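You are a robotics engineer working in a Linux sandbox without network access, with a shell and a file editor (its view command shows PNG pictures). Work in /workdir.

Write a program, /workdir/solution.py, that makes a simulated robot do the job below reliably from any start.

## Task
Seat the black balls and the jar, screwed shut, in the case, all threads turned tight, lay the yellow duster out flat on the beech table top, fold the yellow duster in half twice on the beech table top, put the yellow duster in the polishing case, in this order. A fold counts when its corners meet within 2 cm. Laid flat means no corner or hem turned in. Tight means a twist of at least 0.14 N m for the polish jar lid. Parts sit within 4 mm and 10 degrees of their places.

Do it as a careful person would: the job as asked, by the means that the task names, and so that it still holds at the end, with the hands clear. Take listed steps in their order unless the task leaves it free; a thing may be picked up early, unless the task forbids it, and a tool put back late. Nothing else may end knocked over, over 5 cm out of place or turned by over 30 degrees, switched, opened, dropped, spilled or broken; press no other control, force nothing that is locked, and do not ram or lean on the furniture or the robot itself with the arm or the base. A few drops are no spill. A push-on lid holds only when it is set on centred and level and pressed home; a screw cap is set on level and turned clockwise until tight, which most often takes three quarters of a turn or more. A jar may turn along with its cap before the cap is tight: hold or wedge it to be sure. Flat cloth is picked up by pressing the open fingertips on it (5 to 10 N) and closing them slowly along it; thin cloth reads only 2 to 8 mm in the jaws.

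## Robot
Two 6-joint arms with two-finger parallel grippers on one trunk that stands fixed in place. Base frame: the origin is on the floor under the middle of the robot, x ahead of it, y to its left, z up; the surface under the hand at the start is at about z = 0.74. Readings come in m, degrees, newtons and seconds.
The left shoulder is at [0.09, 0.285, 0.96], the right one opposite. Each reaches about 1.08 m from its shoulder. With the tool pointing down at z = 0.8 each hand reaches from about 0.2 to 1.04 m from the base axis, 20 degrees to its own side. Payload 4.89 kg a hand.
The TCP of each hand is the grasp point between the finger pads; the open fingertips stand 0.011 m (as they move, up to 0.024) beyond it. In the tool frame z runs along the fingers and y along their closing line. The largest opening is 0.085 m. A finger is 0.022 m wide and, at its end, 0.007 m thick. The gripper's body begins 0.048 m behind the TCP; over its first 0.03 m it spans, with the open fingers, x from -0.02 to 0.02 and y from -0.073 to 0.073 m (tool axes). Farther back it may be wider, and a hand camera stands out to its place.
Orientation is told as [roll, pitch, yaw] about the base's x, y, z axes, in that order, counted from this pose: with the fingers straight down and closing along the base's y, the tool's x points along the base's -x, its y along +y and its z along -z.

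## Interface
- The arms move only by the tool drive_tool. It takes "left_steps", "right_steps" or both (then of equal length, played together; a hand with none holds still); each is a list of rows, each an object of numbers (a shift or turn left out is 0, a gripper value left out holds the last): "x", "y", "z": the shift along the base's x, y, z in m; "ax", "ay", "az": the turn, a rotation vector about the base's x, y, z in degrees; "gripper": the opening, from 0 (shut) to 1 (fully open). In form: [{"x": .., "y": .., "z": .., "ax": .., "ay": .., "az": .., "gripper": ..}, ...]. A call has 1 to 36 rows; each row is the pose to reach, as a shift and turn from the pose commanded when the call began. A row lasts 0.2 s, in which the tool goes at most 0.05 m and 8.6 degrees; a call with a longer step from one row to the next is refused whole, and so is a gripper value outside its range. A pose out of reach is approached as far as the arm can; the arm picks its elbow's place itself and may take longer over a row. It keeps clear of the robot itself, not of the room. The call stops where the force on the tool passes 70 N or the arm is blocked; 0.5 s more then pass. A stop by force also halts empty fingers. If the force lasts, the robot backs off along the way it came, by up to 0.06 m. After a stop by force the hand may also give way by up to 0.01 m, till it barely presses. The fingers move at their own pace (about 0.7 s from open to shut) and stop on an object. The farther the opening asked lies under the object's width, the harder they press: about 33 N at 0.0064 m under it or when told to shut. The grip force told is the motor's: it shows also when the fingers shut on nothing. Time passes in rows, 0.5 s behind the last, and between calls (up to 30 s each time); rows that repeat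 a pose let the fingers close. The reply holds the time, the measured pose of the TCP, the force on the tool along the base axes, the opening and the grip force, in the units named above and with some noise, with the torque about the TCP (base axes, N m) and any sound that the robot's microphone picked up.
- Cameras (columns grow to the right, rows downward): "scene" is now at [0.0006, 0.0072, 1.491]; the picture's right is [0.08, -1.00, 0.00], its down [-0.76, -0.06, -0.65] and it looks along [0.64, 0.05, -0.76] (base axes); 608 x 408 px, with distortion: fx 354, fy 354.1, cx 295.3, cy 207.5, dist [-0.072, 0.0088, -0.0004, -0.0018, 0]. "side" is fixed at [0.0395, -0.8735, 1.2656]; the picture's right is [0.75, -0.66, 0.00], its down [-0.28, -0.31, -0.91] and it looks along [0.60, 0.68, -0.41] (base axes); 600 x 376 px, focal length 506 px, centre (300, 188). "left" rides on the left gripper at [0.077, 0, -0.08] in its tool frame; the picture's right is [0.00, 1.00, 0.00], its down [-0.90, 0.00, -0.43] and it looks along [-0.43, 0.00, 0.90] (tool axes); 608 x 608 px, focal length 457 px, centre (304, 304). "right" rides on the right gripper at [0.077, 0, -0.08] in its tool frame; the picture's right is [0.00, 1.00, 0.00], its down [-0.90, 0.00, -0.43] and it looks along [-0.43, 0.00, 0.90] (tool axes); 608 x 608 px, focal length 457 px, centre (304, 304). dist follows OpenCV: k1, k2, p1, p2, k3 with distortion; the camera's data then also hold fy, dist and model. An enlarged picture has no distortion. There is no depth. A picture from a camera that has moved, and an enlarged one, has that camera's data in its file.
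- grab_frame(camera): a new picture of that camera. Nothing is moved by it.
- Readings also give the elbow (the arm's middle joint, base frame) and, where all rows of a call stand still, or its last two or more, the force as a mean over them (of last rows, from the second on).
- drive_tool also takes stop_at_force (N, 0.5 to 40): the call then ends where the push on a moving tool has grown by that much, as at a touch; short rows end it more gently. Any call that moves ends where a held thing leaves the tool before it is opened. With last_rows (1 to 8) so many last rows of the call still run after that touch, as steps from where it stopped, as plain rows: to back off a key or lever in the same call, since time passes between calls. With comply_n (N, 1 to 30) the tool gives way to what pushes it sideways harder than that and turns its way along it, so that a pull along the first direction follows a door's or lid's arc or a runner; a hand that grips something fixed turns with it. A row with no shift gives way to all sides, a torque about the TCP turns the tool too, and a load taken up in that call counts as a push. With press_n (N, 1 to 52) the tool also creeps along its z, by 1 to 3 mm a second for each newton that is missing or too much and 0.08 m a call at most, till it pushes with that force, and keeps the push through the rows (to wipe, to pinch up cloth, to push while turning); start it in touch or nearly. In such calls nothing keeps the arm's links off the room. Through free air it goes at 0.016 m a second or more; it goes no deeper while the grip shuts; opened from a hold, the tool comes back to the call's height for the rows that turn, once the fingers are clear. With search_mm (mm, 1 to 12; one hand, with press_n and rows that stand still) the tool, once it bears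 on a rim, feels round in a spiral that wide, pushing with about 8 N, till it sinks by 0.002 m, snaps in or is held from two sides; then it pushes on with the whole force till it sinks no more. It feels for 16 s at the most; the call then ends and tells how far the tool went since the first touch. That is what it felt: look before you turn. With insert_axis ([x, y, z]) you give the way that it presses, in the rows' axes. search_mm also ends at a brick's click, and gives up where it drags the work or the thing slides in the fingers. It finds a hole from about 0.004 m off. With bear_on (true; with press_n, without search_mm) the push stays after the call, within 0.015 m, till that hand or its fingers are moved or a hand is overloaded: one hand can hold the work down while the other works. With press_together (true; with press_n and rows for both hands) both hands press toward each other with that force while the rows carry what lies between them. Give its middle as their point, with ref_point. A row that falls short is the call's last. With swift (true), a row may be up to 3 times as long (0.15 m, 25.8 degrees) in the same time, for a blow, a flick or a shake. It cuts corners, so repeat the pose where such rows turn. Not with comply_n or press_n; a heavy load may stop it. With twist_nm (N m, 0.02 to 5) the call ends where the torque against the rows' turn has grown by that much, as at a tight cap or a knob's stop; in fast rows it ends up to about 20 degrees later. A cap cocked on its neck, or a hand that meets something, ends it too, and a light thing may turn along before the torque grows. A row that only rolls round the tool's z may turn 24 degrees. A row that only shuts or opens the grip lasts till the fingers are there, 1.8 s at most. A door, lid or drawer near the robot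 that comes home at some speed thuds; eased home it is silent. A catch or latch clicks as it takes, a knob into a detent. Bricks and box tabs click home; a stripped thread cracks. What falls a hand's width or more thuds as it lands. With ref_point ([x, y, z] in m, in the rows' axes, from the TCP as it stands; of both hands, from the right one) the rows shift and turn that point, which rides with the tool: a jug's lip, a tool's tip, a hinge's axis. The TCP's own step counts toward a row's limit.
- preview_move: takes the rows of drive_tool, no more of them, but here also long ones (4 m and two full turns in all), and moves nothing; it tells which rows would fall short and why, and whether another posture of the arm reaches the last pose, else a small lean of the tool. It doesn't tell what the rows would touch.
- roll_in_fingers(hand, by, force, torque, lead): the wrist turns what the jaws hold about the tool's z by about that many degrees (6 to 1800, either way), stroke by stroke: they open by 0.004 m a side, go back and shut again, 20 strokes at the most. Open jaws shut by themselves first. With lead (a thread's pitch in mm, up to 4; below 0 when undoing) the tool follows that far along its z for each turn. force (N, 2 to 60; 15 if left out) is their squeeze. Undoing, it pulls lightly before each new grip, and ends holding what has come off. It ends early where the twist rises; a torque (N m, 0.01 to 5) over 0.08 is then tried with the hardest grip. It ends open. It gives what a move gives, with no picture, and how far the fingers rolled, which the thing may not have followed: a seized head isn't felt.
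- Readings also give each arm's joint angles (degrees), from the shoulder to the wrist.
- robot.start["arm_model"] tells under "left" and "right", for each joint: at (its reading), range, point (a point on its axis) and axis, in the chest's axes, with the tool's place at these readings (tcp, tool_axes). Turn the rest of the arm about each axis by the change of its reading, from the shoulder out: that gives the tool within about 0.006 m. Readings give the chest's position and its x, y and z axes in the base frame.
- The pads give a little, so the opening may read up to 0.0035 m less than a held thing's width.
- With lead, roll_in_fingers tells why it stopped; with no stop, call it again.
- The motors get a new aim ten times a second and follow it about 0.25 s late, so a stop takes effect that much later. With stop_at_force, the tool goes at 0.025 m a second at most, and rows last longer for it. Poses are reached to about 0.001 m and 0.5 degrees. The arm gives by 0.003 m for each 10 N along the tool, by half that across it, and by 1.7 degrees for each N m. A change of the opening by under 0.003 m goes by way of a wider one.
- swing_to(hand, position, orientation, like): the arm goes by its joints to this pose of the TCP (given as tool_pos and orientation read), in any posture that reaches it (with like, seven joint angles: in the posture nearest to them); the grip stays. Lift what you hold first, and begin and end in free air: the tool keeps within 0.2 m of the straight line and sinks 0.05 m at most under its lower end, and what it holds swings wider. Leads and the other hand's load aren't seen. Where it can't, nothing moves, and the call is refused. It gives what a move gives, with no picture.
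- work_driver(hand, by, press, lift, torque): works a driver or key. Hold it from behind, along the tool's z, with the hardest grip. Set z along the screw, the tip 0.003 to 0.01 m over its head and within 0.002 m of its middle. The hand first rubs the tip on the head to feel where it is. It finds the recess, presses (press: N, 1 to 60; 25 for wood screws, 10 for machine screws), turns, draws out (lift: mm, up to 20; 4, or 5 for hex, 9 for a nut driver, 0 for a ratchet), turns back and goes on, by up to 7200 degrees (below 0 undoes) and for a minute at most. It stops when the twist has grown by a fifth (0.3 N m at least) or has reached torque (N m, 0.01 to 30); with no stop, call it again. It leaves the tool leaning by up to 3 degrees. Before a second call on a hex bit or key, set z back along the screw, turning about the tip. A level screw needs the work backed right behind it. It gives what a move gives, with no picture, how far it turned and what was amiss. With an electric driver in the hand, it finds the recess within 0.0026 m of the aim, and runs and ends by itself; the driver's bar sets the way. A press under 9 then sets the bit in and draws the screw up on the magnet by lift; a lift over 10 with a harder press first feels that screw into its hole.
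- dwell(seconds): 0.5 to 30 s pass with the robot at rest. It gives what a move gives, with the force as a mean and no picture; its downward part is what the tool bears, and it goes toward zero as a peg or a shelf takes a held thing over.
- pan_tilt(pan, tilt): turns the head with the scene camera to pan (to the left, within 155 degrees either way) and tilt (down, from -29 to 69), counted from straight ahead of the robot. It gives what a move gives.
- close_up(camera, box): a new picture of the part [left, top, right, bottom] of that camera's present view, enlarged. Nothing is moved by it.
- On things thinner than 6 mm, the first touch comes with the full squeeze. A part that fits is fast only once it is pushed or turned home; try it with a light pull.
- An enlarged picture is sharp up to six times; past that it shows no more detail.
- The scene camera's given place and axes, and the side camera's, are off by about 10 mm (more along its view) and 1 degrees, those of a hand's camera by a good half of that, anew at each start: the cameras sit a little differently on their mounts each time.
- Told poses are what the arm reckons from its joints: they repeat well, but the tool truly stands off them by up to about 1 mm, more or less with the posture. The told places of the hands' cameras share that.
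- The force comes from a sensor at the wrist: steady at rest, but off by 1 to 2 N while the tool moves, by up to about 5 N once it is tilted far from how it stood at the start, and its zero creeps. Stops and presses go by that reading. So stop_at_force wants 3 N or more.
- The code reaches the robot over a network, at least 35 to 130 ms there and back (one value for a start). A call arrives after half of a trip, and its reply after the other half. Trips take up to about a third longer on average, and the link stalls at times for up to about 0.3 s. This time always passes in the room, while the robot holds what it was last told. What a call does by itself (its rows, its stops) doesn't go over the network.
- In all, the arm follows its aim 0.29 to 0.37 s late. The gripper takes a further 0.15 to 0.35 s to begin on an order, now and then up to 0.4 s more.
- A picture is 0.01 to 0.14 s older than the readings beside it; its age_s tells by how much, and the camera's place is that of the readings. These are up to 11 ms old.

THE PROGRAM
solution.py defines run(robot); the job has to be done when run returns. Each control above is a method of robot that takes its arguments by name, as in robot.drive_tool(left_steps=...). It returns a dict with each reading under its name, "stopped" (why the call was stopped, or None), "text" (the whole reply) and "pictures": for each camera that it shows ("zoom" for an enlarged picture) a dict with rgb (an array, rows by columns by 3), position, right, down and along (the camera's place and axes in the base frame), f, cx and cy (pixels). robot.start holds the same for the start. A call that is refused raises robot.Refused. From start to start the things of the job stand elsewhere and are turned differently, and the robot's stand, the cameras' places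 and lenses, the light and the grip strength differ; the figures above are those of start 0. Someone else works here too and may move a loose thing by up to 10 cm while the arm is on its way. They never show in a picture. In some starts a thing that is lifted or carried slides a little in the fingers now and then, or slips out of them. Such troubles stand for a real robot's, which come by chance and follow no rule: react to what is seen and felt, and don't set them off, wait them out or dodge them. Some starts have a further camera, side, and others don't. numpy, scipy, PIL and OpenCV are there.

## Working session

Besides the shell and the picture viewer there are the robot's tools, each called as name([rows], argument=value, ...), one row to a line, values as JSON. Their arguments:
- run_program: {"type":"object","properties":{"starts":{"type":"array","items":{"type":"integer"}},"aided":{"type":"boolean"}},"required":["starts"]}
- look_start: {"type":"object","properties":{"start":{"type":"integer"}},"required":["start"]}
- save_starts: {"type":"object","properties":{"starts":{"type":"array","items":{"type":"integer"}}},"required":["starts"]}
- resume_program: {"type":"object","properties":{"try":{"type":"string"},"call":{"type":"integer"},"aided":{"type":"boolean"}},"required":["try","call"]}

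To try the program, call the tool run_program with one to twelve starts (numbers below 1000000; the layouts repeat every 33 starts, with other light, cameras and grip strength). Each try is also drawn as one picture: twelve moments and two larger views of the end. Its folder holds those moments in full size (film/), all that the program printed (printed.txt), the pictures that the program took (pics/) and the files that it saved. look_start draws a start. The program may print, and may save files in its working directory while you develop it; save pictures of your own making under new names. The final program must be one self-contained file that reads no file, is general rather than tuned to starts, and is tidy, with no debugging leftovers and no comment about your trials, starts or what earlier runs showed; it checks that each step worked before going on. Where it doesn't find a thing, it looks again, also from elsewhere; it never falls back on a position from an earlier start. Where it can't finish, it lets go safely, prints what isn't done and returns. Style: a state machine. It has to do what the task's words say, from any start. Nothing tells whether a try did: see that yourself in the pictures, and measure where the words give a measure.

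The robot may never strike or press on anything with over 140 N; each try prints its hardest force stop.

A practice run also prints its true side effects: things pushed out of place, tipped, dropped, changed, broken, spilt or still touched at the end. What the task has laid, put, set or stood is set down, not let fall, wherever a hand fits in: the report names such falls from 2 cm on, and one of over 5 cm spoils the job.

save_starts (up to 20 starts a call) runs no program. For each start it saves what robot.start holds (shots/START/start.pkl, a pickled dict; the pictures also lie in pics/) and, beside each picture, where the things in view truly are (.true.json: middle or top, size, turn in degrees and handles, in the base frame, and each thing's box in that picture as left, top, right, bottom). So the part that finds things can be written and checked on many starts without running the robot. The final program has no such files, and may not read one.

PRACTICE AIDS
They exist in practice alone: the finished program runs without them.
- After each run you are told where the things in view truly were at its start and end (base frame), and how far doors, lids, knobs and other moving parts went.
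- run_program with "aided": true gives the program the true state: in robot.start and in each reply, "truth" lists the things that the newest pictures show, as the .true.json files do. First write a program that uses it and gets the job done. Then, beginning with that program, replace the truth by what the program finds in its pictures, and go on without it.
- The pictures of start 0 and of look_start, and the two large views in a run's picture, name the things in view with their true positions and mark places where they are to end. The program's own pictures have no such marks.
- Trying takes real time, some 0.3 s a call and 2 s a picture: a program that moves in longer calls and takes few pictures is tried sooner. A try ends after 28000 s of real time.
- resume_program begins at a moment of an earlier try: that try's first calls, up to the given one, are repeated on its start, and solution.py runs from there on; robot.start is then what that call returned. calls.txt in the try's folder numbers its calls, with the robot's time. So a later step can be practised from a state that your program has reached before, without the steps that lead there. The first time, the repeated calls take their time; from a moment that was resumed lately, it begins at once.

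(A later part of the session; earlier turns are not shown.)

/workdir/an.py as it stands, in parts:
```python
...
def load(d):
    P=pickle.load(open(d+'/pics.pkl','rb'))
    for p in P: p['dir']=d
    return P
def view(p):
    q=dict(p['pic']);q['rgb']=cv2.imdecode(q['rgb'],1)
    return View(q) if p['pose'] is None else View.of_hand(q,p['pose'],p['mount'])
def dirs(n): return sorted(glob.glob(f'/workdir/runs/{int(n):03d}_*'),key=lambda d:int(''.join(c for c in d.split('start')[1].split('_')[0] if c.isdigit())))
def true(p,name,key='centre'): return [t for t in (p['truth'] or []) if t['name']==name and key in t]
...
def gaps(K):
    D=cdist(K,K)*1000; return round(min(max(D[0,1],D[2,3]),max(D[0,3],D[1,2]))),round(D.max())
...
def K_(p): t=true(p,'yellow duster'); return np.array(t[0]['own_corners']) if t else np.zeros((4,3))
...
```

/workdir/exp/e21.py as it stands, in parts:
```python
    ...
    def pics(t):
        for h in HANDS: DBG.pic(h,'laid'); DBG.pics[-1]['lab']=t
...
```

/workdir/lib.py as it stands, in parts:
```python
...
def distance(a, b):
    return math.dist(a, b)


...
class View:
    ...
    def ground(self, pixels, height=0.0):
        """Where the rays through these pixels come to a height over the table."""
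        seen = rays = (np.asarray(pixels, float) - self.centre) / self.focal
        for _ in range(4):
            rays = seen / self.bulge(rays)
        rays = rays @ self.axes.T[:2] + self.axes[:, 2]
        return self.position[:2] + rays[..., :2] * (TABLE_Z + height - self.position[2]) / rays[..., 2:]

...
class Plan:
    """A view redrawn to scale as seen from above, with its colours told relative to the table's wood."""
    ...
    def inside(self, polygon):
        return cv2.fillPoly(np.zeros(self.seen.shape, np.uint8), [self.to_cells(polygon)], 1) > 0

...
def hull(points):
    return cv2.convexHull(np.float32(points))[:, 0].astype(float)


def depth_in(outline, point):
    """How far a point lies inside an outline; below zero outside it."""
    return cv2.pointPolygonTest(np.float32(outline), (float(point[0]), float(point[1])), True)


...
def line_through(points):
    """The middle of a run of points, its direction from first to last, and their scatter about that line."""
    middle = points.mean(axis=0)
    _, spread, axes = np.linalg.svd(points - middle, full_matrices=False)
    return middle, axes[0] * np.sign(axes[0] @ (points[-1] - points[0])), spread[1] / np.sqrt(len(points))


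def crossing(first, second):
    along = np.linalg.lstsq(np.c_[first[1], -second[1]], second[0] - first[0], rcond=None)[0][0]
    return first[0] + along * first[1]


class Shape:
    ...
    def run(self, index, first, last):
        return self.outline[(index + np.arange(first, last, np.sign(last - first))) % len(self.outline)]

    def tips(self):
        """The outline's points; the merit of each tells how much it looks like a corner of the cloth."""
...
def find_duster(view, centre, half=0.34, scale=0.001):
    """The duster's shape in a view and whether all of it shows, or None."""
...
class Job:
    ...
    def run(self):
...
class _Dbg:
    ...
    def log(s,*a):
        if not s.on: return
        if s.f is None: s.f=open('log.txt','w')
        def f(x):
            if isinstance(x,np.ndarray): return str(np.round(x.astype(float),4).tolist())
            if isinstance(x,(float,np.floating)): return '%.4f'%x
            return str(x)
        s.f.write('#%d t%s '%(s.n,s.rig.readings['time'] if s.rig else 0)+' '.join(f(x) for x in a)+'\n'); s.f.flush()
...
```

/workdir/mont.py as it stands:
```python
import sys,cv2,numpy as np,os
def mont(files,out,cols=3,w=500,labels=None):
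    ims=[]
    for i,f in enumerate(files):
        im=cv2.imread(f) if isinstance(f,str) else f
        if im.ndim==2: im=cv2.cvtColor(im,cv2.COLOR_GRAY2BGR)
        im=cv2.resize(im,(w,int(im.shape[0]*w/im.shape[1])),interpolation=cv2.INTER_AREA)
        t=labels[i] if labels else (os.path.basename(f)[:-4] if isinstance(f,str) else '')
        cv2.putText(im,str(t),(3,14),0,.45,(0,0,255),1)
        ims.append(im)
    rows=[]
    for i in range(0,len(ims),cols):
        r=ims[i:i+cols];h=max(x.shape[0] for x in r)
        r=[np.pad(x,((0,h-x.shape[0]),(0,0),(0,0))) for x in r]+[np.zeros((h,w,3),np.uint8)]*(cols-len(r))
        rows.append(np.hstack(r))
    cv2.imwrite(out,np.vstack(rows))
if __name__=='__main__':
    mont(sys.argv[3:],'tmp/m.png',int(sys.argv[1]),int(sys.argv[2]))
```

View /workdir/tmp/m.png

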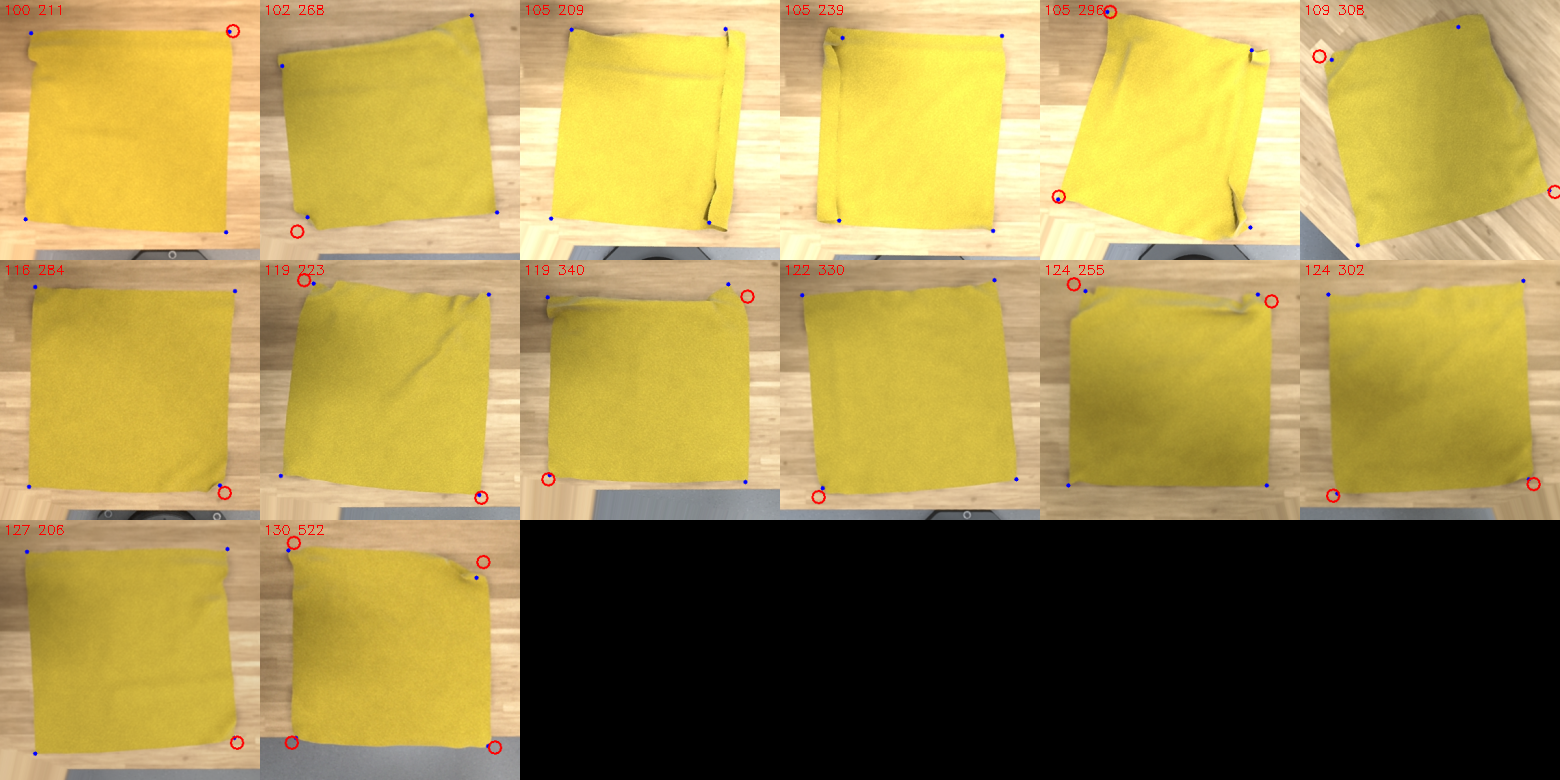

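```bash
cd /workdir && cat > tmp/t1.py <<'E'
from an import *
from multiprocessing import Pool
def work(d):
    out=[]
    if not os.path.exists(d+'/pics.pkl'): return out
    for p in load(d):
        if p['tag']!='duster' or not p['truth'] or not true(p,'yellow duster') or p['pose'] is None: continue
        v=view(p); s=find_duster(v,v.ground([304,226]))
        if s is None or s.cover>.95 or p.get('folds',0): continue
        K=K_(p)
        if gaps(K)[0]<40: continue
        pl=Plan(v,s.centre,.25,.001,.002)
        ins=pl.inside(s.outline); dep=ndimage.distance_transform_edt(ins)-ndimage.distance_transform_edt(~ins)
        L=pl.light+pl.red/2
        g=ndimage.gaussian_gradient_magnitude(L,1.2)
        lap=abs(ndimage.gaussian_laplace(L,1.5))
        T=[]
        for t in s.tips():
            i=cdist([t.point],s.outline).argmin(); r=np.linalg.norm(pl.points-t.point,axis=-1)
            sd=line_through(s.run(i,-4,-32)),line_through(s.run(i,4,32)); ang=np.degrees(np.arccos(np.clip(sd[0][1]@sd[1][1],-1,1)))
            s2=line_through(s.run(i,-3,-16)),line_through(s.run(i,3,16)); ang2=np.degrees(np.arccos(np.clip(s2[0][1]@s2[1][1],-1,1)))
            f=dict(merit=t.merit,ang=ang,ang2=ang2,cross=distance(crossing(*sd),t.point),cross2=distance(crossing(*s2),t.point),sc=sd[0][2]+sd[1][2],hull=depth_in(hull(s.outline),t.point),far=distance(t.point,s.centre))
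            for R in(20,35):
                m=(r<R/1000)&(dep>4); f['g%d'%R]=g[m].mean() if m.any() else .05; f['gp%d'%R]=np.percentile(g[m],95) if m.any() else .1; f['lap%d'%R]=np.percentile(lap[m],95) if m.any() else .1
                f['sd%d'%R]=L[m].std() if m.any() else .2
            m=(r<.03)&(dep<-2)&(dep>-6); m2=(r<.035)&(dep<-9)&(dep>-15); f['shadow']=L[m].mean()-L[m2].mean() if m.any() and m2.any() else 0
            f['g0']=np.percentile(g[dep>4],30)
            e=cdist([t.point],K[:,:2])[0]
            T.append(dict(f=f,i=i,point=t.point,err=e.min(),k=e.argmin()))
        out.append(dict(d=d,n=p['n'],T=T,outline=s.outline,cover=s.cover))
    return out
D=sum([dirs(n) for n in(5,6,8,9,18,22,30,43)],[])
R=sum(map(work,D),[]); pickle.dump(R,open('tmp/tips.pkl','wb')); print(len(R),sum(len(r['T']) for r in R))
E
time python3 - < tmp/t1.py; nproc
cat > tmp/t2.py <<'E'
from an import *
R=pickle.load(open('tmp/tips.pkl','rb')); T=[t for r in R for t in r['T']]; y=np.array([t['err']<.009 for t in T]); print(y.mean())
F={k:np.array([t['f'][k] for t in T]) for k in T[0]['f']}
X=dict(lm=np.log(F['merit']+.01),ang=np.minimum(abs(F['ang']-85),60)/16,ang2=np.minimum(abs(F['ang2']-88),60)/16,cr=np.log(F['cross']+.002),cr2=np.log(F['cross2']+.001),sc=np.log(F['sc']),hull=np.log(abs(F['hull'])+.002),far=F['far']*10,sh=F['shadow']*10,g0=np.log(F['g0']))
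for k in F:
    if k[-2:] in('20','35'): X[k]=np.log(F[k]+1e-3)
def fit(ks,X=X,y=y):
    A=np.c_[np.ones(len(y)),np.array([X[k] for k in ks]).T]
    r=minimize(lambda w:(np.logaddexp(0,A@w)-y*(A@w)).mean(),np.zeros(A.shape[1])); return r.fun,r.x
ks=[]
for i in range(6):
    k=min((k for k in X if k not in ks),key=lambda k:fit(ks+[k])[0]); ks.append(k); l,w=fit(ks); print(ks,round(l,3),w.round(2))
print(fit(['lm']))
E
python3 - < tmp/t2.py
```

```text
507 3379
2
0.31370227878070434
['ang'] 0.517 [ 0.62 -0.82]
['ang', 'sd35'] 0.485 [-2.19 -0.7  -0.88]
['ang', 'sd35', 'ang2'] 0.469 [-1.95 -0.35 -0.89 -0.62]
['ang', 'sd35', 'ang2', 'sh'] 0.458 [-0.99 -0.33 -0.74 -0.62  0.66]
['ang', 'sd35', 'ang2', 'sh', 'far'] 0.455 [-1.8  -0.29 -0.67 -0.65  0.6   0.6 ]
['ang', 'sd35', 'ang2', 'sh', 'far', 'cr'] 0.452 [-0.16 -0.38 -0.73 -0.63  0.61  0.63  0.34]
(np.float64(0.5201358072232595), array([0.79023615, 1.04335646]))
real	2m18.104s
user	2m12.356s
sys	0m7.931s
```

```bash
cd /workdir; wc -l src/*.py; cat src/a_core.py src/b_view.py
```

```text
  343 src/a_core.py
  133 src/b_view.py
   62 src/c_find.py
  123 src/d_parts.py
   63 src/dbg.py
   89 src/e_duster.py
   88 src/f_bench.py
  245 src/g_parts.py
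  222 src/h_fingers.py
  301 src/i_folder.py
  125 src/j_job.py
 1794 total
"""Packs the polishing case: both balls, the jar screwed shut, then the duster, spread and folded twice.

Lengths are in metres and angles in degrees, in the base frame. A pose is (x, y, z, yaw, lean_x, lean_y):
the TCP, the tool's turn about the vertical, and the horizontal way and amount by which the fingers lean.
"""
import contextlib
import enum
import functools
import itertools
import math
from collections import Counter, namedtuple

import cv2
import numpy as np
from scipy import ndimage
from scipy.optimize import least_squares, minimize
from scipy.spatial.distance import cdist
from scipy.spatial.transform import Rotation

HANDS = ("left", "right")
OTHER = {"left": "right", "right": "left"}
UP = np.array([0.0, 0.0, 1.0])

# The robot
TOOL_DOWN = np.diag([-1.0, 1.0, -1.0])
CAMERA_PLACE = np.array([0.077, 0.0, -0.08])
CAMERA_AXES = np.array([[0.0, 1.0, 0.0], [-0.9026, 0.0, -0.4305], [-0.4305, 0.0, 0.9026]]).T
FULL_OPEN = 0.085
FINGER_HALF_WIDTH = 0.011
TRUNK_ROOM = 0.33
ROW_KEYS = ("x", "y", "z", "ax", "ay", "az")
MAX_ROWS = 36

# The things
TABLE_Z = 0.74
BALL_RADIUS = 0.0064
REST_LIFT = 0.0048
JAR_FLATS, JAR_SHOULDER, JAR_HEIGHT, POLISH_RADIUS = 0.042, 0.034, 0.045, 0.0147
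LID_RADIUS, LID_HEIGHT = 0.0205, 0.012
CASE_HALF, CASE_HEIGHT, CASE_FLOOR = np.array([0.1385, 0.1043]), 0.020, 0.005
TRAY_AT, TRAY_HALF = np.array([-0.034, 0.0]), 0.0975
POCKET_AT = np.array([0.0922, 0.0])
SOCKETS_AT = np.array([[0.0922, 0.07], [0.0922, -0.07]])
DUSTER_SIDE = 0.293


class Setback(Exception):
    """A step did not work out; the state machine recovers and tries it again."""


# ---------------------------------------------------------------- geometry

def unit(vector):
    return vector / max(math.hypot(*vector), 1e-9)


def distance(a, b):
    return math.dist(a, b)


def heading(angle):
    return np.array([np.cos(np.radians(angle)), np.sin(np.radians(angle))])


def bearing(vector):
    return math.degrees(math.atan2(vector[1], vector[0]))


def wrap(angle, period=360.0):
    return (angle + period / 2) % period - period / 2


def above(points, height):
    """Points of the plan at a height over the table."""
    points = np.asarray(points, float)[..., :2]
    return np.concatenate([points, np.full(points.shape[:-1] + (1,), TABLE_Z + height)], axis=-1)


def ring(centre, radius, count=24, start=0.0):
    return np.asarray(centre)[:2] + radius * heading(start + np.arange(count) * 360 / count).T


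def rectangle(half):
    return np.array([[1, 1], [-1, 1], [-1, -1], [1, -1]]) * half


def midpoints(corners):
    return (corners + np.roll(corners, 1, axis=0)) / 2


def divided(rows, parts=4):
    """The rows, with others set in evenly between them."""
    return np.vstack([rows[:1]] + [np.linspace(a, b, parts + 1)[1:] for a, b in itertools.pairwise(rows)])


class Frame:
    """An origin and a direction in the plan."""

    def __init__(self, origin, angle):
        self.origin, self.angle = np.array(origin, float), float(angle)
        self.axes = np.array([heading(angle), heading(angle + 90)])

    def to_base(self, points):
        return self.origin + np.asarray(points) @ self.axes

    def to_local(self, points):
        return (np.asarray(points)[..., :2] - self.origin) @ self.axes.T


def rotation(vector):
    return cv2.Rodrigues(np.radians(vector))[0]


def tool_axes(pose):
    return rotation([pose[5], -pose[4], 0.0]) @ rotation([0.0, 0.0, pose[3]]) @ TOOL_DOWN


def turn_between(pose, goal):
    return Rotation.from_matrix(tool_axes(goal) @ tool_axes(pose).T).as_rotvec(degrees=True)


def shifted(pose, shift):
    moved = np.array(pose, float)
    moved[:len(shift)] += shift
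    return moved


def raised(pose, rise):
    return shifted(pose, UP * rise)


def tip_length(width):
    """How far the fingertips stand beyond the TCP; they swing on an arc as they close."""
    return 0.057 * np.sqrt(1 - (width / 0.114 - 0.103) ** 2) - 0.0329


def pose_with(offset, point, yaw, lean=(0.0, 0.0)):
    """The pose that brings a place given in tool axes to a point."""
    pose = np.r_[point, yaw, lean]
    return shifted(pose, -tool_axes(pose) @ offset)


def place_of(offset, pose):
    return pose[:3] + tool_axes(pose) @ offset


TIP = UP * tip_length(0.0)


# ---------------------------------------------------------------- arms

class Arm:
    """Reach and outline of one arm, taken from the robot's own joint model."""

    def __init__(self, model, chest):
        point, axis = np.array(model["point"]) + chest, np.array(model["axis"])
        tcp = np.array(model["tcp"]) + chest
        self.base = point[0]
        self.upper = np.linalg.norm(np.cross(point[3] - point[1], axis[1]))
        self.fore = np.linalg.norm(np.cross(point[4] - point[3], axis[1]))
        self.inset = (point[5] - point[0]) @ axis[1]
        self.knuckle = abs((point[6] - point[5]) @ axis[5])
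        self.tool = abs((tcp - point[5]) @ axis[6])

    def azimuth(self, point):
        out = np.asarray(point)[:2] - self.base[:2]
        return bearing(out) - np.degrees(math.asin(self.inset / max(math.hypot(*out), abs(self.inset))))

    def wrist(self, pose):
        """The three wrist joints, from the forearm's end to the tool's root."""
        along = tool_axes(pose)[:, 2]
        root = pose[:3] - self.tool * along
        x, y = heading(self.azimuth(root) + 90)
        middle = root - self.knuckle * unit(np.array([-along[2] * y, along[2] * x, along[0] * y - along[1] * x]))
        return middle - (self.inset * x, self.inset * y, 0.0), middle, root

    def spare(self, pose):
        """The stretch that the arm has left at a pose; below zero it is out of reach."""
        end, middle, root = self.wrist(pose)
        roughly = pose[3] - self.azimuth(root)
        roll = roughly + wrap(bearing((middle - root) @ tool_axes(pose)) - roughly)
        return self.upper + self.fore - 0.010 - distance(end, self.base) if abs(roll) < 165 else -1.0

    def leaning(self, offset, point, yaw, lean=(0.0, 0.0), most=60):
        """Like pose_with, leaning outward as much as it takes to reach; None if that is too much."""
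        out = heading(self.azimuth(point))
        for more in range(0, most + 1, 2):
            pose = pose_with(offset, point, yaw, lean + more * out)
            if self.spare(pose) >= 0:
                return pose
        return None

    def pitching(self, offset, point, yaw, tilt=0.0, most=34):
        """Like leaning, but about the fingers' closing line only, which thus stays level."""
        sense = np.sign(heading(yaw) @ heading(self.azimuth(point))) or 1.0
        for pitch in np.arange(tilt * sense, most + 1, 2) * sense:
            pose = pose_with(offset, point, yaw, pitch * heading(yaw))
            if min(self.spare(pose), self.spare(raised(pose, 0.04))) >= 0:
                return pose
        return None

    def lifted(self, pose, height):
        """A pose over the given one with the TCP at least this high, leaning as reach asks."""
        point = above(pose, max(height, pose[2] - TABLE_Z))
        reached = self.leaning(np.zeros(3), point, pose[3], pose[4:])
        return np.r_[point, pose[3:]] if reached is None else reached

    def spheres(self, pose):
        """Centres and radii of spheres that cover the forearm, wrist, gripper and camera."""
        end, middle, root = self.wrist(pose)
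        span, way = distance(end, self.base), unit(end - self.base)
        along = (span ** 2 + self.upper ** 2 - self.fore ** 2) / (2 * span)
        elbow = self.base + along * way + np.sqrt(max(self.upper ** 2 - along ** 2, 0)) * unit(UP - way * way[2])
        gripper = np.array([[0, 0, 0.01], [0, 0.03, -0.03], [0, -0.03, -0.03], [0, 0.035, -0.065],
                            [0, -0.035, -0.065], CAMERA_PLACE, [0, 0, -0.11], [0, 0, -0.15], [0, 0, -0.19]])
        centres = np.vstack([np.linspace(elbow, end, 7), (end + middle) / 2, middle, root,
                             pose[:3] + gripper @ tool_axes(pose).T])
        return centres, np.r_[[0.06] * 10, 0.02, [0.027] * 4, 0.03, [0.048] * 3]


class Rig:
    """The robot's calls, with its latest readings and the hand cameras' true mounts."""

    def __init__(self, robot):
        self.robot = robot
        self.readings = dict(robot.start)
        chest = np.array(robot.start["chest position"])
        self.arms = {hand: Arm(robot.start["arm_model"][hand], chest) for hand in HANDS}
        self.mounts = {hand: np.zeros(6) for hand in HANDS}
        self.facing = 0.0

    def call(self, name, **arguments):
        reply = getattr(self.robot, name)(**arguments)
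        self.readings.update(reply)
        DBG.call(self, name, arguments, reply)  #DBG
        return reply

    def width(self, hand):
        return self.readings[hand + "_width"]

    def force(self, hand):
        return np.array(self.readings[hand + "_ft_force"])

    def pose(self, hand):
        position = np.array(self.readings[hand + "_tool_pos"])
        turn = Rotation.from_euler("xyz", self.readings[hand + "_orientation"], degrees=True)
        along = turn.apply(-UP)
        lean = unit(along[:2]) * np.degrees(np.arctan2(np.linalg.norm(along[:2]), -along[2]))
        upright = Rotation.from_rotvec([-lean[1], lean[0], 0.0], degrees=True) * turn
        azimuth = self.arms[hand].azimuth(position)
        return np.r_[position, azimuth + wrap(upright.as_rotvec(degrees=True)[2] - azimuth), lean]

    def gap(self, poses):
        """The least room between the two arms at these poses."""
        (left, left_radii), (right, right_radii) = (self.arms[hand].spheres(poses[hand]) for hand in HANDS)
        return (cdist(left, right) - left_radii[:, None] - right_radii).min()

    def follow(self, paths, pace=0.045, turn_pace=7.5, width=None, **options):
        """Moves the hands together through their lists of poses; returns why that was stopped, or None."""
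        tracks = {hand: [self.pose(hand)] for hand in paths}
        for goals in zip(*paths.values()):
            legs = [(track[-1], goal) for track, goal in zip(tracks.values(), goals)]
            length = max(max(distance(a[:3], b[:3]) / pace, distance(a[3:], b[3:]) / turn_pace) for a, b in legs)
            for track, (a, b) in zip(tracks.values(), legs):
                track.extend(np.linspace(a, b, int(length) + 2)[1:])
        done, last = 0, len(next(iter(tracks.values()))) - 1
        while done < last:
            end = min(done + MAX_ROWS, last)
            while any(distance(pose[3:], track[done][3:]) > 150
                      for track in tracks.values() for pose in track[done:end + 1]):
                end -= 1
            steps = {hand + "_steps": [self.row(track[done], pose, width) for pose in track[done + 1:end + 1]]
                     for hand, track in tracks.items()}
            stopped = self.call("drive_tool", **steps, **options)["stopped"]
            if stopped:
                return stopped
            done = end
        return None

    @staticmethod
    def row(origin, pose, width):
        row = dict(zip(ROW_KEYS, np.r_[pose[:3] - origin[:3], turn_between(origin, pose)].tolist()))
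        if width is not None:
            row["gripper"] = float(np.clip(width / FULL_OPEN, 0, 1))
        return row

    def move_all(self, paths, **options):
        """Like follow, for moves that have to arrive."""
        if any(pose is None for path in paths.values() for pose in path):
            raise Setback("a pose is out of reach")
        stopped = self.follow(paths, **options)
        if stopped:
            raise Setback(stopped)
        for hand, path in paths.items():
            if distance(self.pose(hand)[:3], path[-1][:3]) > 0.015:
                raise Setback(f"the {hand} hand fell short of its goal")

    def move(self, hand, *path, **options):
        self.move_all({hand: path}, **options)

    def travel(self, goals, height=0.11, width=None):
        """Takes hands to poses by ways that keep this high over the table; a hand with none draws back."""
        if any(goal is None for goal in goals.values()):
            raise Setback("a pose is out of reach")
        ways = {hand: self.way_to(hand, goals.get(hand, self.rest(hand)), height) for hand in HANDS}
        crossings = zip(*(np.linspace(*way[:2], 12)[1:] for way in ways.values()))
        if goals and any(self.gap(dict(zip(HANDS, poses))) < 0.015 for poses in crossings):
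            self.travel({})
            ways = {hand: self.way_to(hand, goal, height) for hand, goal in goals.items()}
        self.move_all(ways, width=width)

    def way_to(self, hand, goal, height):
        return [self.arms[hand].lifted(pose, height) for pose in (self.pose(hand), goal)] + [goal]

    def rest(self, hand):
        """A hand's pose on its own side, out of the other's way and view."""
        arm = self.arms[hand]
        place = above(arm.base[:2] + 0.48 * heading(self.facing + (15 if hand == "left" else -15)), 0.3)
        return np.r_[place, arm.azimuth(place), 0, 0]

    def touch(self, hand, depth, force=4.0):
        """Sinks by at most this depth; tells whether the tool met something."""
        return bool(self.follow({hand: [raised(self.pose(hand), -depth)]}, pace=0.003, stop_at_force=force))

    def grip(self, hands, *widths, **options):
        rows = [{"gripper": float(np.clip(width / FULL_OPEN, 0, 1))} for width in widths]
        self.call("drive_tool", **{hand + "_steps": rows for hand in hands}, **options)

    def view(self, hand):
        picture = self.call("grab_frame", camera=hand)["pictures"][hand]
        return View.of_hand(picture, self.pose(hand), self.mounts[hand])

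    def sighting(self, hand, point, reach, yaw=None, lean=(0.0, 0.0)):
        """The pose whose camera sees a point from this far, clear of the fingers."""
        arm = self.arms[hand]
        offset = CAMERA_PLACE + reach * CAMERA_AXES @ unit(np.array([0.0, -0.17, 1.0]))
        return arm.leaning(offset, point, arm.azimuth(point) if yaw is None else yaw, np.array(lean))

    def look(self, hand, point, reach, yaw=None, lean=(0.0, 0.0)):
        self.travel({hand: self.sighting(hand, point, reach, yaw, lean)}, width=FULL_OPEN)
        self.call("dwell", seconds=0.5)
        return self.view(hand)


# ---------------------------------------------------------------- pictures

class View:
    """A picture with the place and lens of its camera."""

    def __init__(self, picture, position=None, axes=None):
        self.picture, self.rgb = picture, picture["rgb"]
        self.position = np.array(picture["position"]) if position is None else position
        self.axes = np.c_[picture["right"], picture["down"], picture["along"]] if axes is None else axes
        self.focal = np.array([picture["f"], picture.get("fy", picture["f"])])
        self.centre = np.array([picture["cx"], picture["cy"]]) - 0.5
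        self.radial = np.array(picture.get("dist", (0.0, 0.0)))[:2]

    @classmethod
    def of_hand(cls, picture, pose, mount):
        axes = tool_axes(pose) @ CAMERA_AXES @ Rotation.from_rotvec(mount[3:]).as_matrix()
        return cls(picture, place_of(CAMERA_PLACE + mount[:3], pose), axes)

    def bulge(self, rays):
        square = np.minimum((rays ** 2).sum(axis=-1, keepdims=True), 2.0)
        return 1 + self.radial[0] * square + self.radial[1] * square ** 2

    def project(self, points):
        local = (points - self.position) @ self.axes
        rays = local[..., :2] / np.maximum(local[..., 2:], 1e-3)
        return (rays * self.bulge(rays) * self.focal + self.centre).astype(np.float32)

    def ground(self, pixels, height=0.0):
        """Where the rays through these pixels come to a height over the table."""
        seen = rays = (np.asarray(pixels, float) - self.centre) / self.focal
        for _ in range(4):
            rays = seen / self.bulge(rays)
        rays = rays @ self.axes.T[:2] + self.axes[:, 2]
        return self.position[:2] + rays[..., :2] * (TABLE_Z + height - self.position[2]) / rays[..., 2:]

    def shows(self, points):
        pixels = self.project(points)
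        return ((pixels >= 0) & (pixels <= np.array(self.rgb.shape[1::-1]) - 1)).all(axis=-1)

    def sample(self, points):
        """The picture's green at a list of points in space."""
        return ndimage.map_coordinates(self.rgb[..., 1], self.project(points).T[::-1], order=1, output=np.float32)


class Plan:
    """A view redrawn to scale as seen from above, with its colours told relative to the table's wood."""

    def __init__(self, view, centre, half, scale, height=0.0):
        self.view, self.scale, self.corner = view, scale, np.asarray(centre)[:2] - half
        steps = np.arange(int(2 * half / scale))
        self.points = self.to_base(np.stack(np.meshgrid(steps, steps), axis=-1))
        pixels = view.project(above(self.points, height))
        self.seen = ((pixels >= 0) & (pixels <= np.array(view.rgb.shape[1::-1]) - 1)).all(axis=-1)
        self.rgb = cv2.remap(view.rgb, pixels, None, cv2.INTER_LINEAR, borderMode=cv2.BORDER_REPLICATE)
        self.light, self.red, self.yellow = np.moveaxis(tones(self.rgb) - wood_tone(view.rgb), -1, 0)

    def to_base(self, cells):
        return self.corner + np.asarray(cells) * self.scale

    def to_cells(self, points):
        return np.round((np.asarray(points)[..., :2] - self.corner) / self.scale).astype(np.int32)

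    def inside(self, polygon):
        return cv2.fillPoly(np.zeros(self.seen.shape, np.uint8), [self.to_cells(polygon)], 1) > 0

    def at(self, image, points):
        cells = np.clip(self.to_cells(points), 0, len(image) - 1)
        return image[cells[..., 1], cells[..., 0]]

    def disc(self, size):
        cells = int(size / self.scale) // 2 * 2 + 1
        return cv2.getStructuringElement(cv2.MORPH_ELLIPSE, (cells, cells))

    def blobs(self, mask, speck=0.0, crack=0.0):
        """The outlines of a mask's patches, largest first, with cracks closed and specks left out."""
        mask = cv2.morphologyEx(mask.astype(np.uint8), cv2.MORPH_CLOSE, self.disc(crack))
        mask = cv2.morphologyEx(mask, cv2.MORPH_OPEN, self.disc(speck))
        contours = cv2.findContours(mask, cv2.RETR_EXTERNAL, cv2.CHAIN_APPROX_NONE)[0]
        outlines = [self.to_base(contour[:, 0]) for contour in contours if cv2.contourArea(contour) > 0]
        return sorted(outlines, key=area, reverse=True)

    def wood(self):
        return self.seen & (self.light > -0.6) & (abs(self.red) < 0.13) & (abs(self.yellow - 0.02) < 0.22)


def tones(rgb):
    """Logarithms of green, of red over green and of green over blue."""
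    red, green, blue = np.moveaxis(np.log(cv2.GaussianBlur(rgb.astype(np.float32), (0, 0), 0.8) + 8), -1, 0)
    return np.stack([green, red - green, green - blue], axis=-1)


def wood_tone(rgb):
    """The tones of the light, warm wood in a picture, whatever the camera's exposure and cast."""
    values = tones(rgb)[::3, ::3].reshape(-1, 3)
    light, red, yellow = values.T
    warm = values[(red > 0.02) & (red < 0.42) & (yellow > 0.17) & (yellow < 0.68) & (yellow > red) & (light > 4.4)]
    if len(warm) < 50:
        return np.array([5.15, 0.21, 0.37], np.float32)
    return np.median(warm[warm[:, 0] > np.percentile(warm[:, 0], 95) - 0.4], axis=0)


def area(outline):
    return cv2.contourArea(np.float32(outline))


def centroid(outline):
    moments = cv2.moments(np.float32(outline) * 1000)
    return np.array([moments["m10"], moments["m01"]]) / moments["m00"] / 1000


def resampled(outline, step):
    closed = np.vstack([outline, outline[:1]])
    run = np.r_[0, np.cumsum(np.linalg.norm(np.diff(closed, axis=0), axis=1))]
    marks = np.arange(0, run[-1], step)
    return np.c_[np.interp(marks, run, closed[:, 0]), np.interp(marks, run, closed[:, 1])]


def hull(points):
    return cv2.convexHull(np.float32(points))[:, 0].astype(float)


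def depth_in(outline, point):
    """How far a point lies inside an outline; below zero outside it."""
    return cv2.pointPolygonTest(np.float32(outline), (float(point[0]), float(point[1])), True)


def box_around(outline, towards):
    """The frame and half sizes of the least rectangle round an outline, with its x axis nearest a bearing."""
    centre, _, angle = cv2.minAreaRect(np.float32(outline) * 1000)
    frame = Frame(np.array(centre) / 1000, towards + wrap(angle - towards, 90))
    return frame, abs(frame.to_local(outline)).max(axis=0)
```

```bash
cd /workdir; cat src/c_find.py src/d_parts.py
```

```text
# ---------------------------------------------------------------- camera mounts and the table

def wood_grain(view, centre):
    plan = Plan(view, centre, 0.24, 0.0008)
    grain = cv2.GaussianBlur(plan.light, (0, 0), 0.8) - cv2.GaussianBlur(plan.light, (0, 0), 6)
    bare = cv2.morphologyEx((plan.wood() & (plan.red < 0.08)).astype(np.uint8), cv2.MORPH_CLOSE, plan.disc(0.008))
    return plan, grain, cv2.erode(bare, np.ones((41, 41), np.uint8))


def grain_matches(first, second, search, half=16):
    """The pixels at which two views show the same marks in the wood."""
    (plan, grain, bare), (other_plan, other_grain, other_bare) = first, second
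    edge = half + search
    shared = np.pad((bare & other_bare)[edge:-edge, edge:-edge], edge)
    marks = cv2.goodFeaturesToTrack(grain, 50, 0.03, 15, mask=shared, blockSize=11)
    pairs = []
    for u, v in [] if marks is None else marks[:, 0].astype(int):
        fit = cv2.matchTemplate(other_grain[v - edge:v + edge + 1, u - edge:u + edge + 1],
                                grain[v - half:v + half + 1, u - half:u + half + 1], cv2.TM_CCOEFF_NORMED)
        _, peak, _, (a, b) = cv2.minMaxLoc(fit)
        if peak > 0.65 and min(a, b) > 0 and max(a, b) < 2 * search:
            before, after = np.array([fit[b, a - 1], fit[b - 1, a]]), np.array([fit[b, a + 1], fit[b + 1, a]])
            fraction = (before - after) / (before + after - 2 * peak - 1e-6) / 2
            pairs.append([(u, v), fraction + (u + a - search, v + b - search)])
    points = above(plan.to_base(np.reshape(pairs, (-1, 2, 2))), 0.0)
    return plan.view.project(points[:, 0]), other_plan.view.project(points[:, 1])


def find_mount(shots, centre):
    """The shift and turn of a hand camera that make its pictures of the table agree, or None."""
    mount = np.zeros(6)
    for search in (36, 10, 5):
        grains = [wood_grain(View.of_hand(picture, pose, mount), centre) for picture, pose in shots]
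        matches = [(i, j, *grain_matches(grains[i], grains[j], search))
                   for i, j in itertools.combinations(range(len(shots)), 2)]

        def misfit(trial):
            views = [View.of_hand(picture, pose, trial) for picture, pose in shots]
            return np.concatenate([(views[i].ground(a) - views[j].ground(b)).ravel() for i, j, a, b in matches]
                                  + [0.02 * trial]) * 1000

        for tolerance in (3.0, 0.5):
            mount = least_squares(misfit, mount, loss="cauchy", f_scale=tolerance, x_scale=0.01).x
    errors = abs(misfit(mount))
    DBG.log("mount", mount, len(errors), np.median(errors))  #DBG
    return mount if (errors < 0.6).sum() > max(80, 0.6 * len(errors)) else None


def find_table(views):
    """The frame (x away from the robot) and half sizes of as much table top as the views show, or None."""
    plans = [Plan(view, (0.5, 0.0), 1.2, 0.004) for view in views]
    blobs = plans[0].blobs(np.any([plan.wood() for plan in plans], axis=0), speck=0.05)
    blobs = [blob for blob in blobs if area(blob) > 0.015 and cdist(blob[::4], blobs[0][::4]).min() < 0.25]
    if sum(map(area, blobs)) < 0.2:
        return None
    outline = hull(np.vstack(blobs))
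    frame, half = box_around(outline, bearing(centroid(outline)))
    if half[0] > half[1]:
        frame, half = box_around(outline, frame.angle + 90 * np.sign(frame.axes[1] @ frame.origin))
    return frame, half - 0.005



# ---------------------------------------------------------------- the case and the parts in pictures

def hexagon(centre, flats, corner_bearing):
    return ring(centre, flats / np.sqrt(3), 6, corner_bearing)


def case_rims():
    """Points along the case's outer edge and its tray's rim, and the ways outward from them."""
    figures = rectangle(CASE_HALF), TRAY_AT + rectangle(TRAY_HALF)
    marks = [(point, heading(bearing(b - a) + 90)) for figure in figures
             for a, b in zip(figure, np.roll(figure, 1, axis=0))
             for point in np.linspace(a, b, int(distance(a, b) / 0.003))[1:-1]]
    return np.moveaxis(marks, 1, 0)


RIM_POINTS, RIM_OUTWARD = case_rims()


def rim_contrast(view, case, spread):
    """How much lighter the picture is just outside the case's rims than just inside them."""
    outer, inner = (above(case.to_base(RIM_POINTS + side * RIM_OUTWARD), CASE_HEIGHT) for side in (spread, -spread))
    shown = view.shows(outer)
    step = np.log((view.sample(outer) + 8) / (view.sample(inner) + 8))
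    return np.tanh(np.maximum(step[shown], 0) / 0.6).sum() / max(shown.sum(), 100)


def fit_case(view, case):
    """The case's frame near a rough one, and how clearly its rims show there."""
    def moved(change):
        return Frame(case.origin + change[:2] / 1000, case.angle + change[2] / 2)

    trials = np.array(list(itertools.product(range(-12, 13, 3), range(-9, 10, 3), (-5, 0, 5))), float)
    change = max(trials, key=lambda trial: rim_contrast(view, moved(trial), 0.0025))
    for spread in (0.002, 0.0007):
        simplex = change + np.vstack([np.zeros(3), np.eye(3)]) * spread * 600
        change = minimize(lambda trial: -rim_contrast(view, moved(trial), spread), change, method="Nelder-Mead",
                          options={"initial_simplex": simplex, "xatol": 0.05, "fatol": 0.001}).x
    return moved(change), rim_contrast(view, moved(change), 0.0012)


def find_case(view, table):
    """The case's frame, with x toward its pocket, if a view shows all of it; else None."""
    plan = Plan(view, table.origin, 0.7, 0.002, CASE_HEIGHT)
    walnut = plan.seen & (plan.light < -0.55) & (abs(plan.red - 0.14) < 0.16) & (abs(plan.yellow + 0.02) < 0.18)
    for outline in plan.blobs(walnut, speck=0.014, crack=0.006):
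        box, half = box_around(outline, table.angle)
        if abs(np.sort(half)[::-1] - CASE_HALF).max() < 0.015:
            lengthwise = box.angle + 90 * (half[1] > half[0])
            case, clarity = max((fit_case(view, Frame(box.origin, wrap(lengthwise + turn))) for turn in (0, 180)),
                                key=lambda fit: fit[1])
            DBG.log("case", case.origin, case.angle, clarity)  #DBG
            if clarity > 0.33:
                return case
    return None


def ball_mask(plan):
    ground = ndimage.grey_closing(plan.light, size=int(0.02 / plan.scale))
    black = (plan.light < -0.8) & (plan.red + plan.yellow < -0.2) & (plan.red > -0.5)
    return ndimage.binary_fill_holes(black | (ground > -0.5) & (plan.light < ground - 0.7))


def polish_mask(plan):
    return (plan.light > -1.7) & (abs(plan.red - 0.04) < 0.125) & (plan.yellow < -0.15)


def lid_mask(plan):
    return plan.red > 0.33


# A part is found by a round mark of one colour: its mask, its radius, and how high over the part's foot it lies.
# The fingers take the part where it has this width, with their tips at this height over its foot.
Part = namedtuple("Part", "name mask radius mark height width tips seated")
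BALL = Part("ball", ball_mask, 0.0057, 0.007, 2 * BALL_RADIUS, 2 * BALL_RADIUS, 0.0018, 0.0156)
JAR = Part("jar", polish_mask, POLISH_RADIUS, JAR_HEIGHT, JAR_HEIGHT, JAR_FLATS, 0.019, 0.005)
LID = Part("lid", lid_mask, LID_RADIUS, 0.0105, LID_HEIGHT, 2 * LID_RADIUS, 0.0025, 0.045)


def find_marks(view, part, centre, half, foot=0.0):
    """The places, nearest the centre first, where a view shows such a part, if its foot is at this height."""
    plan = Plan(view, centre, half, min(half / 250, 0.001), foot + part.mark)
    places = []
    for outline in plan.blobs(plan.seen & part.mask(plan), speck=0.5 * part.radius, crack=0.002):
        size = np.sqrt(area(outline) / np.pi)
        place = centroid(outline)
        spokes = np.linalg.norm(outline - place, axis=1)
        if 0.7 < size / part.radius < 1.35 and spokes.min() > 0.55 * spokes.max():
            around = ring(place, 1.15 * size + 0.001)
            walled = plan.at((plan.red < -0.08) & (plan.light > -1.5), around).mean() > 0.25
            if plan.at(plan.seen, around).all() and (walled or part is not JAR):
                places.append(place)
    return sorted(places, key=lambda place: distance(place, centre[:2]))


def on_rest(view, place):
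    """Whether a ball lies on the green rest."""
    plan = Plan(view, place, 0.03, 0.001, BALL_RADIUS)
    return plan.at(plan.red < -0.55, ring(place, 0.012)).mean() > 0.5


def jar_corner(view, place, foot=0.0):
    """The bearing of one of the six corners of the jar."""
    plan = Plan(view, place, 0.05, 0.0003, foot + JAR_SHOULDER)
    pale = np.clip(-(plan.yellow + 0.12) / 0.08, -1, 1)

    def agreement(angle):
        edges = np.vstack([above(hexagon(place, JAR_FLATS, angle), foot + height) for height in (0, JAR_SHOULDER)])
        return pale[plan.inside(hull(view.ground(view.project(edges), foot + JAR_SHOULDER)))].sum()

    return float(np.argmax(ndimage.gaussian_filter1d([agreement(angle) for angle in range(60)], 2.0, mode="wrap")))


def slide_between(before, after, rim, search=30):
    """By how many pixels a held part, with this rim in the first view, has moved in the second."""
    first, second = (np.float32(np.pad(tones(view.rgb) * (0.15, 1, 1), [(search, search)] * 2 + [(0, 0)], "edge"))
                     for view in (before, after))
    left, top, width, height = cv2.boundingRect(before.project(rim))
    fit = cv2.matchTemplate(second[top:, left:][:height + 2 * search, :width + 2 * search],
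                            first[top + search:, left + search:][:height, :width], cv2.TM_CCOEFF_NORMED)
    DBG.log("slide", np.subtract(cv2.minMaxLoc(fit)[3], search), fit.max())  #DBG
    return distance(cv2.minMaxLoc(fit)[3], (search, search))
```

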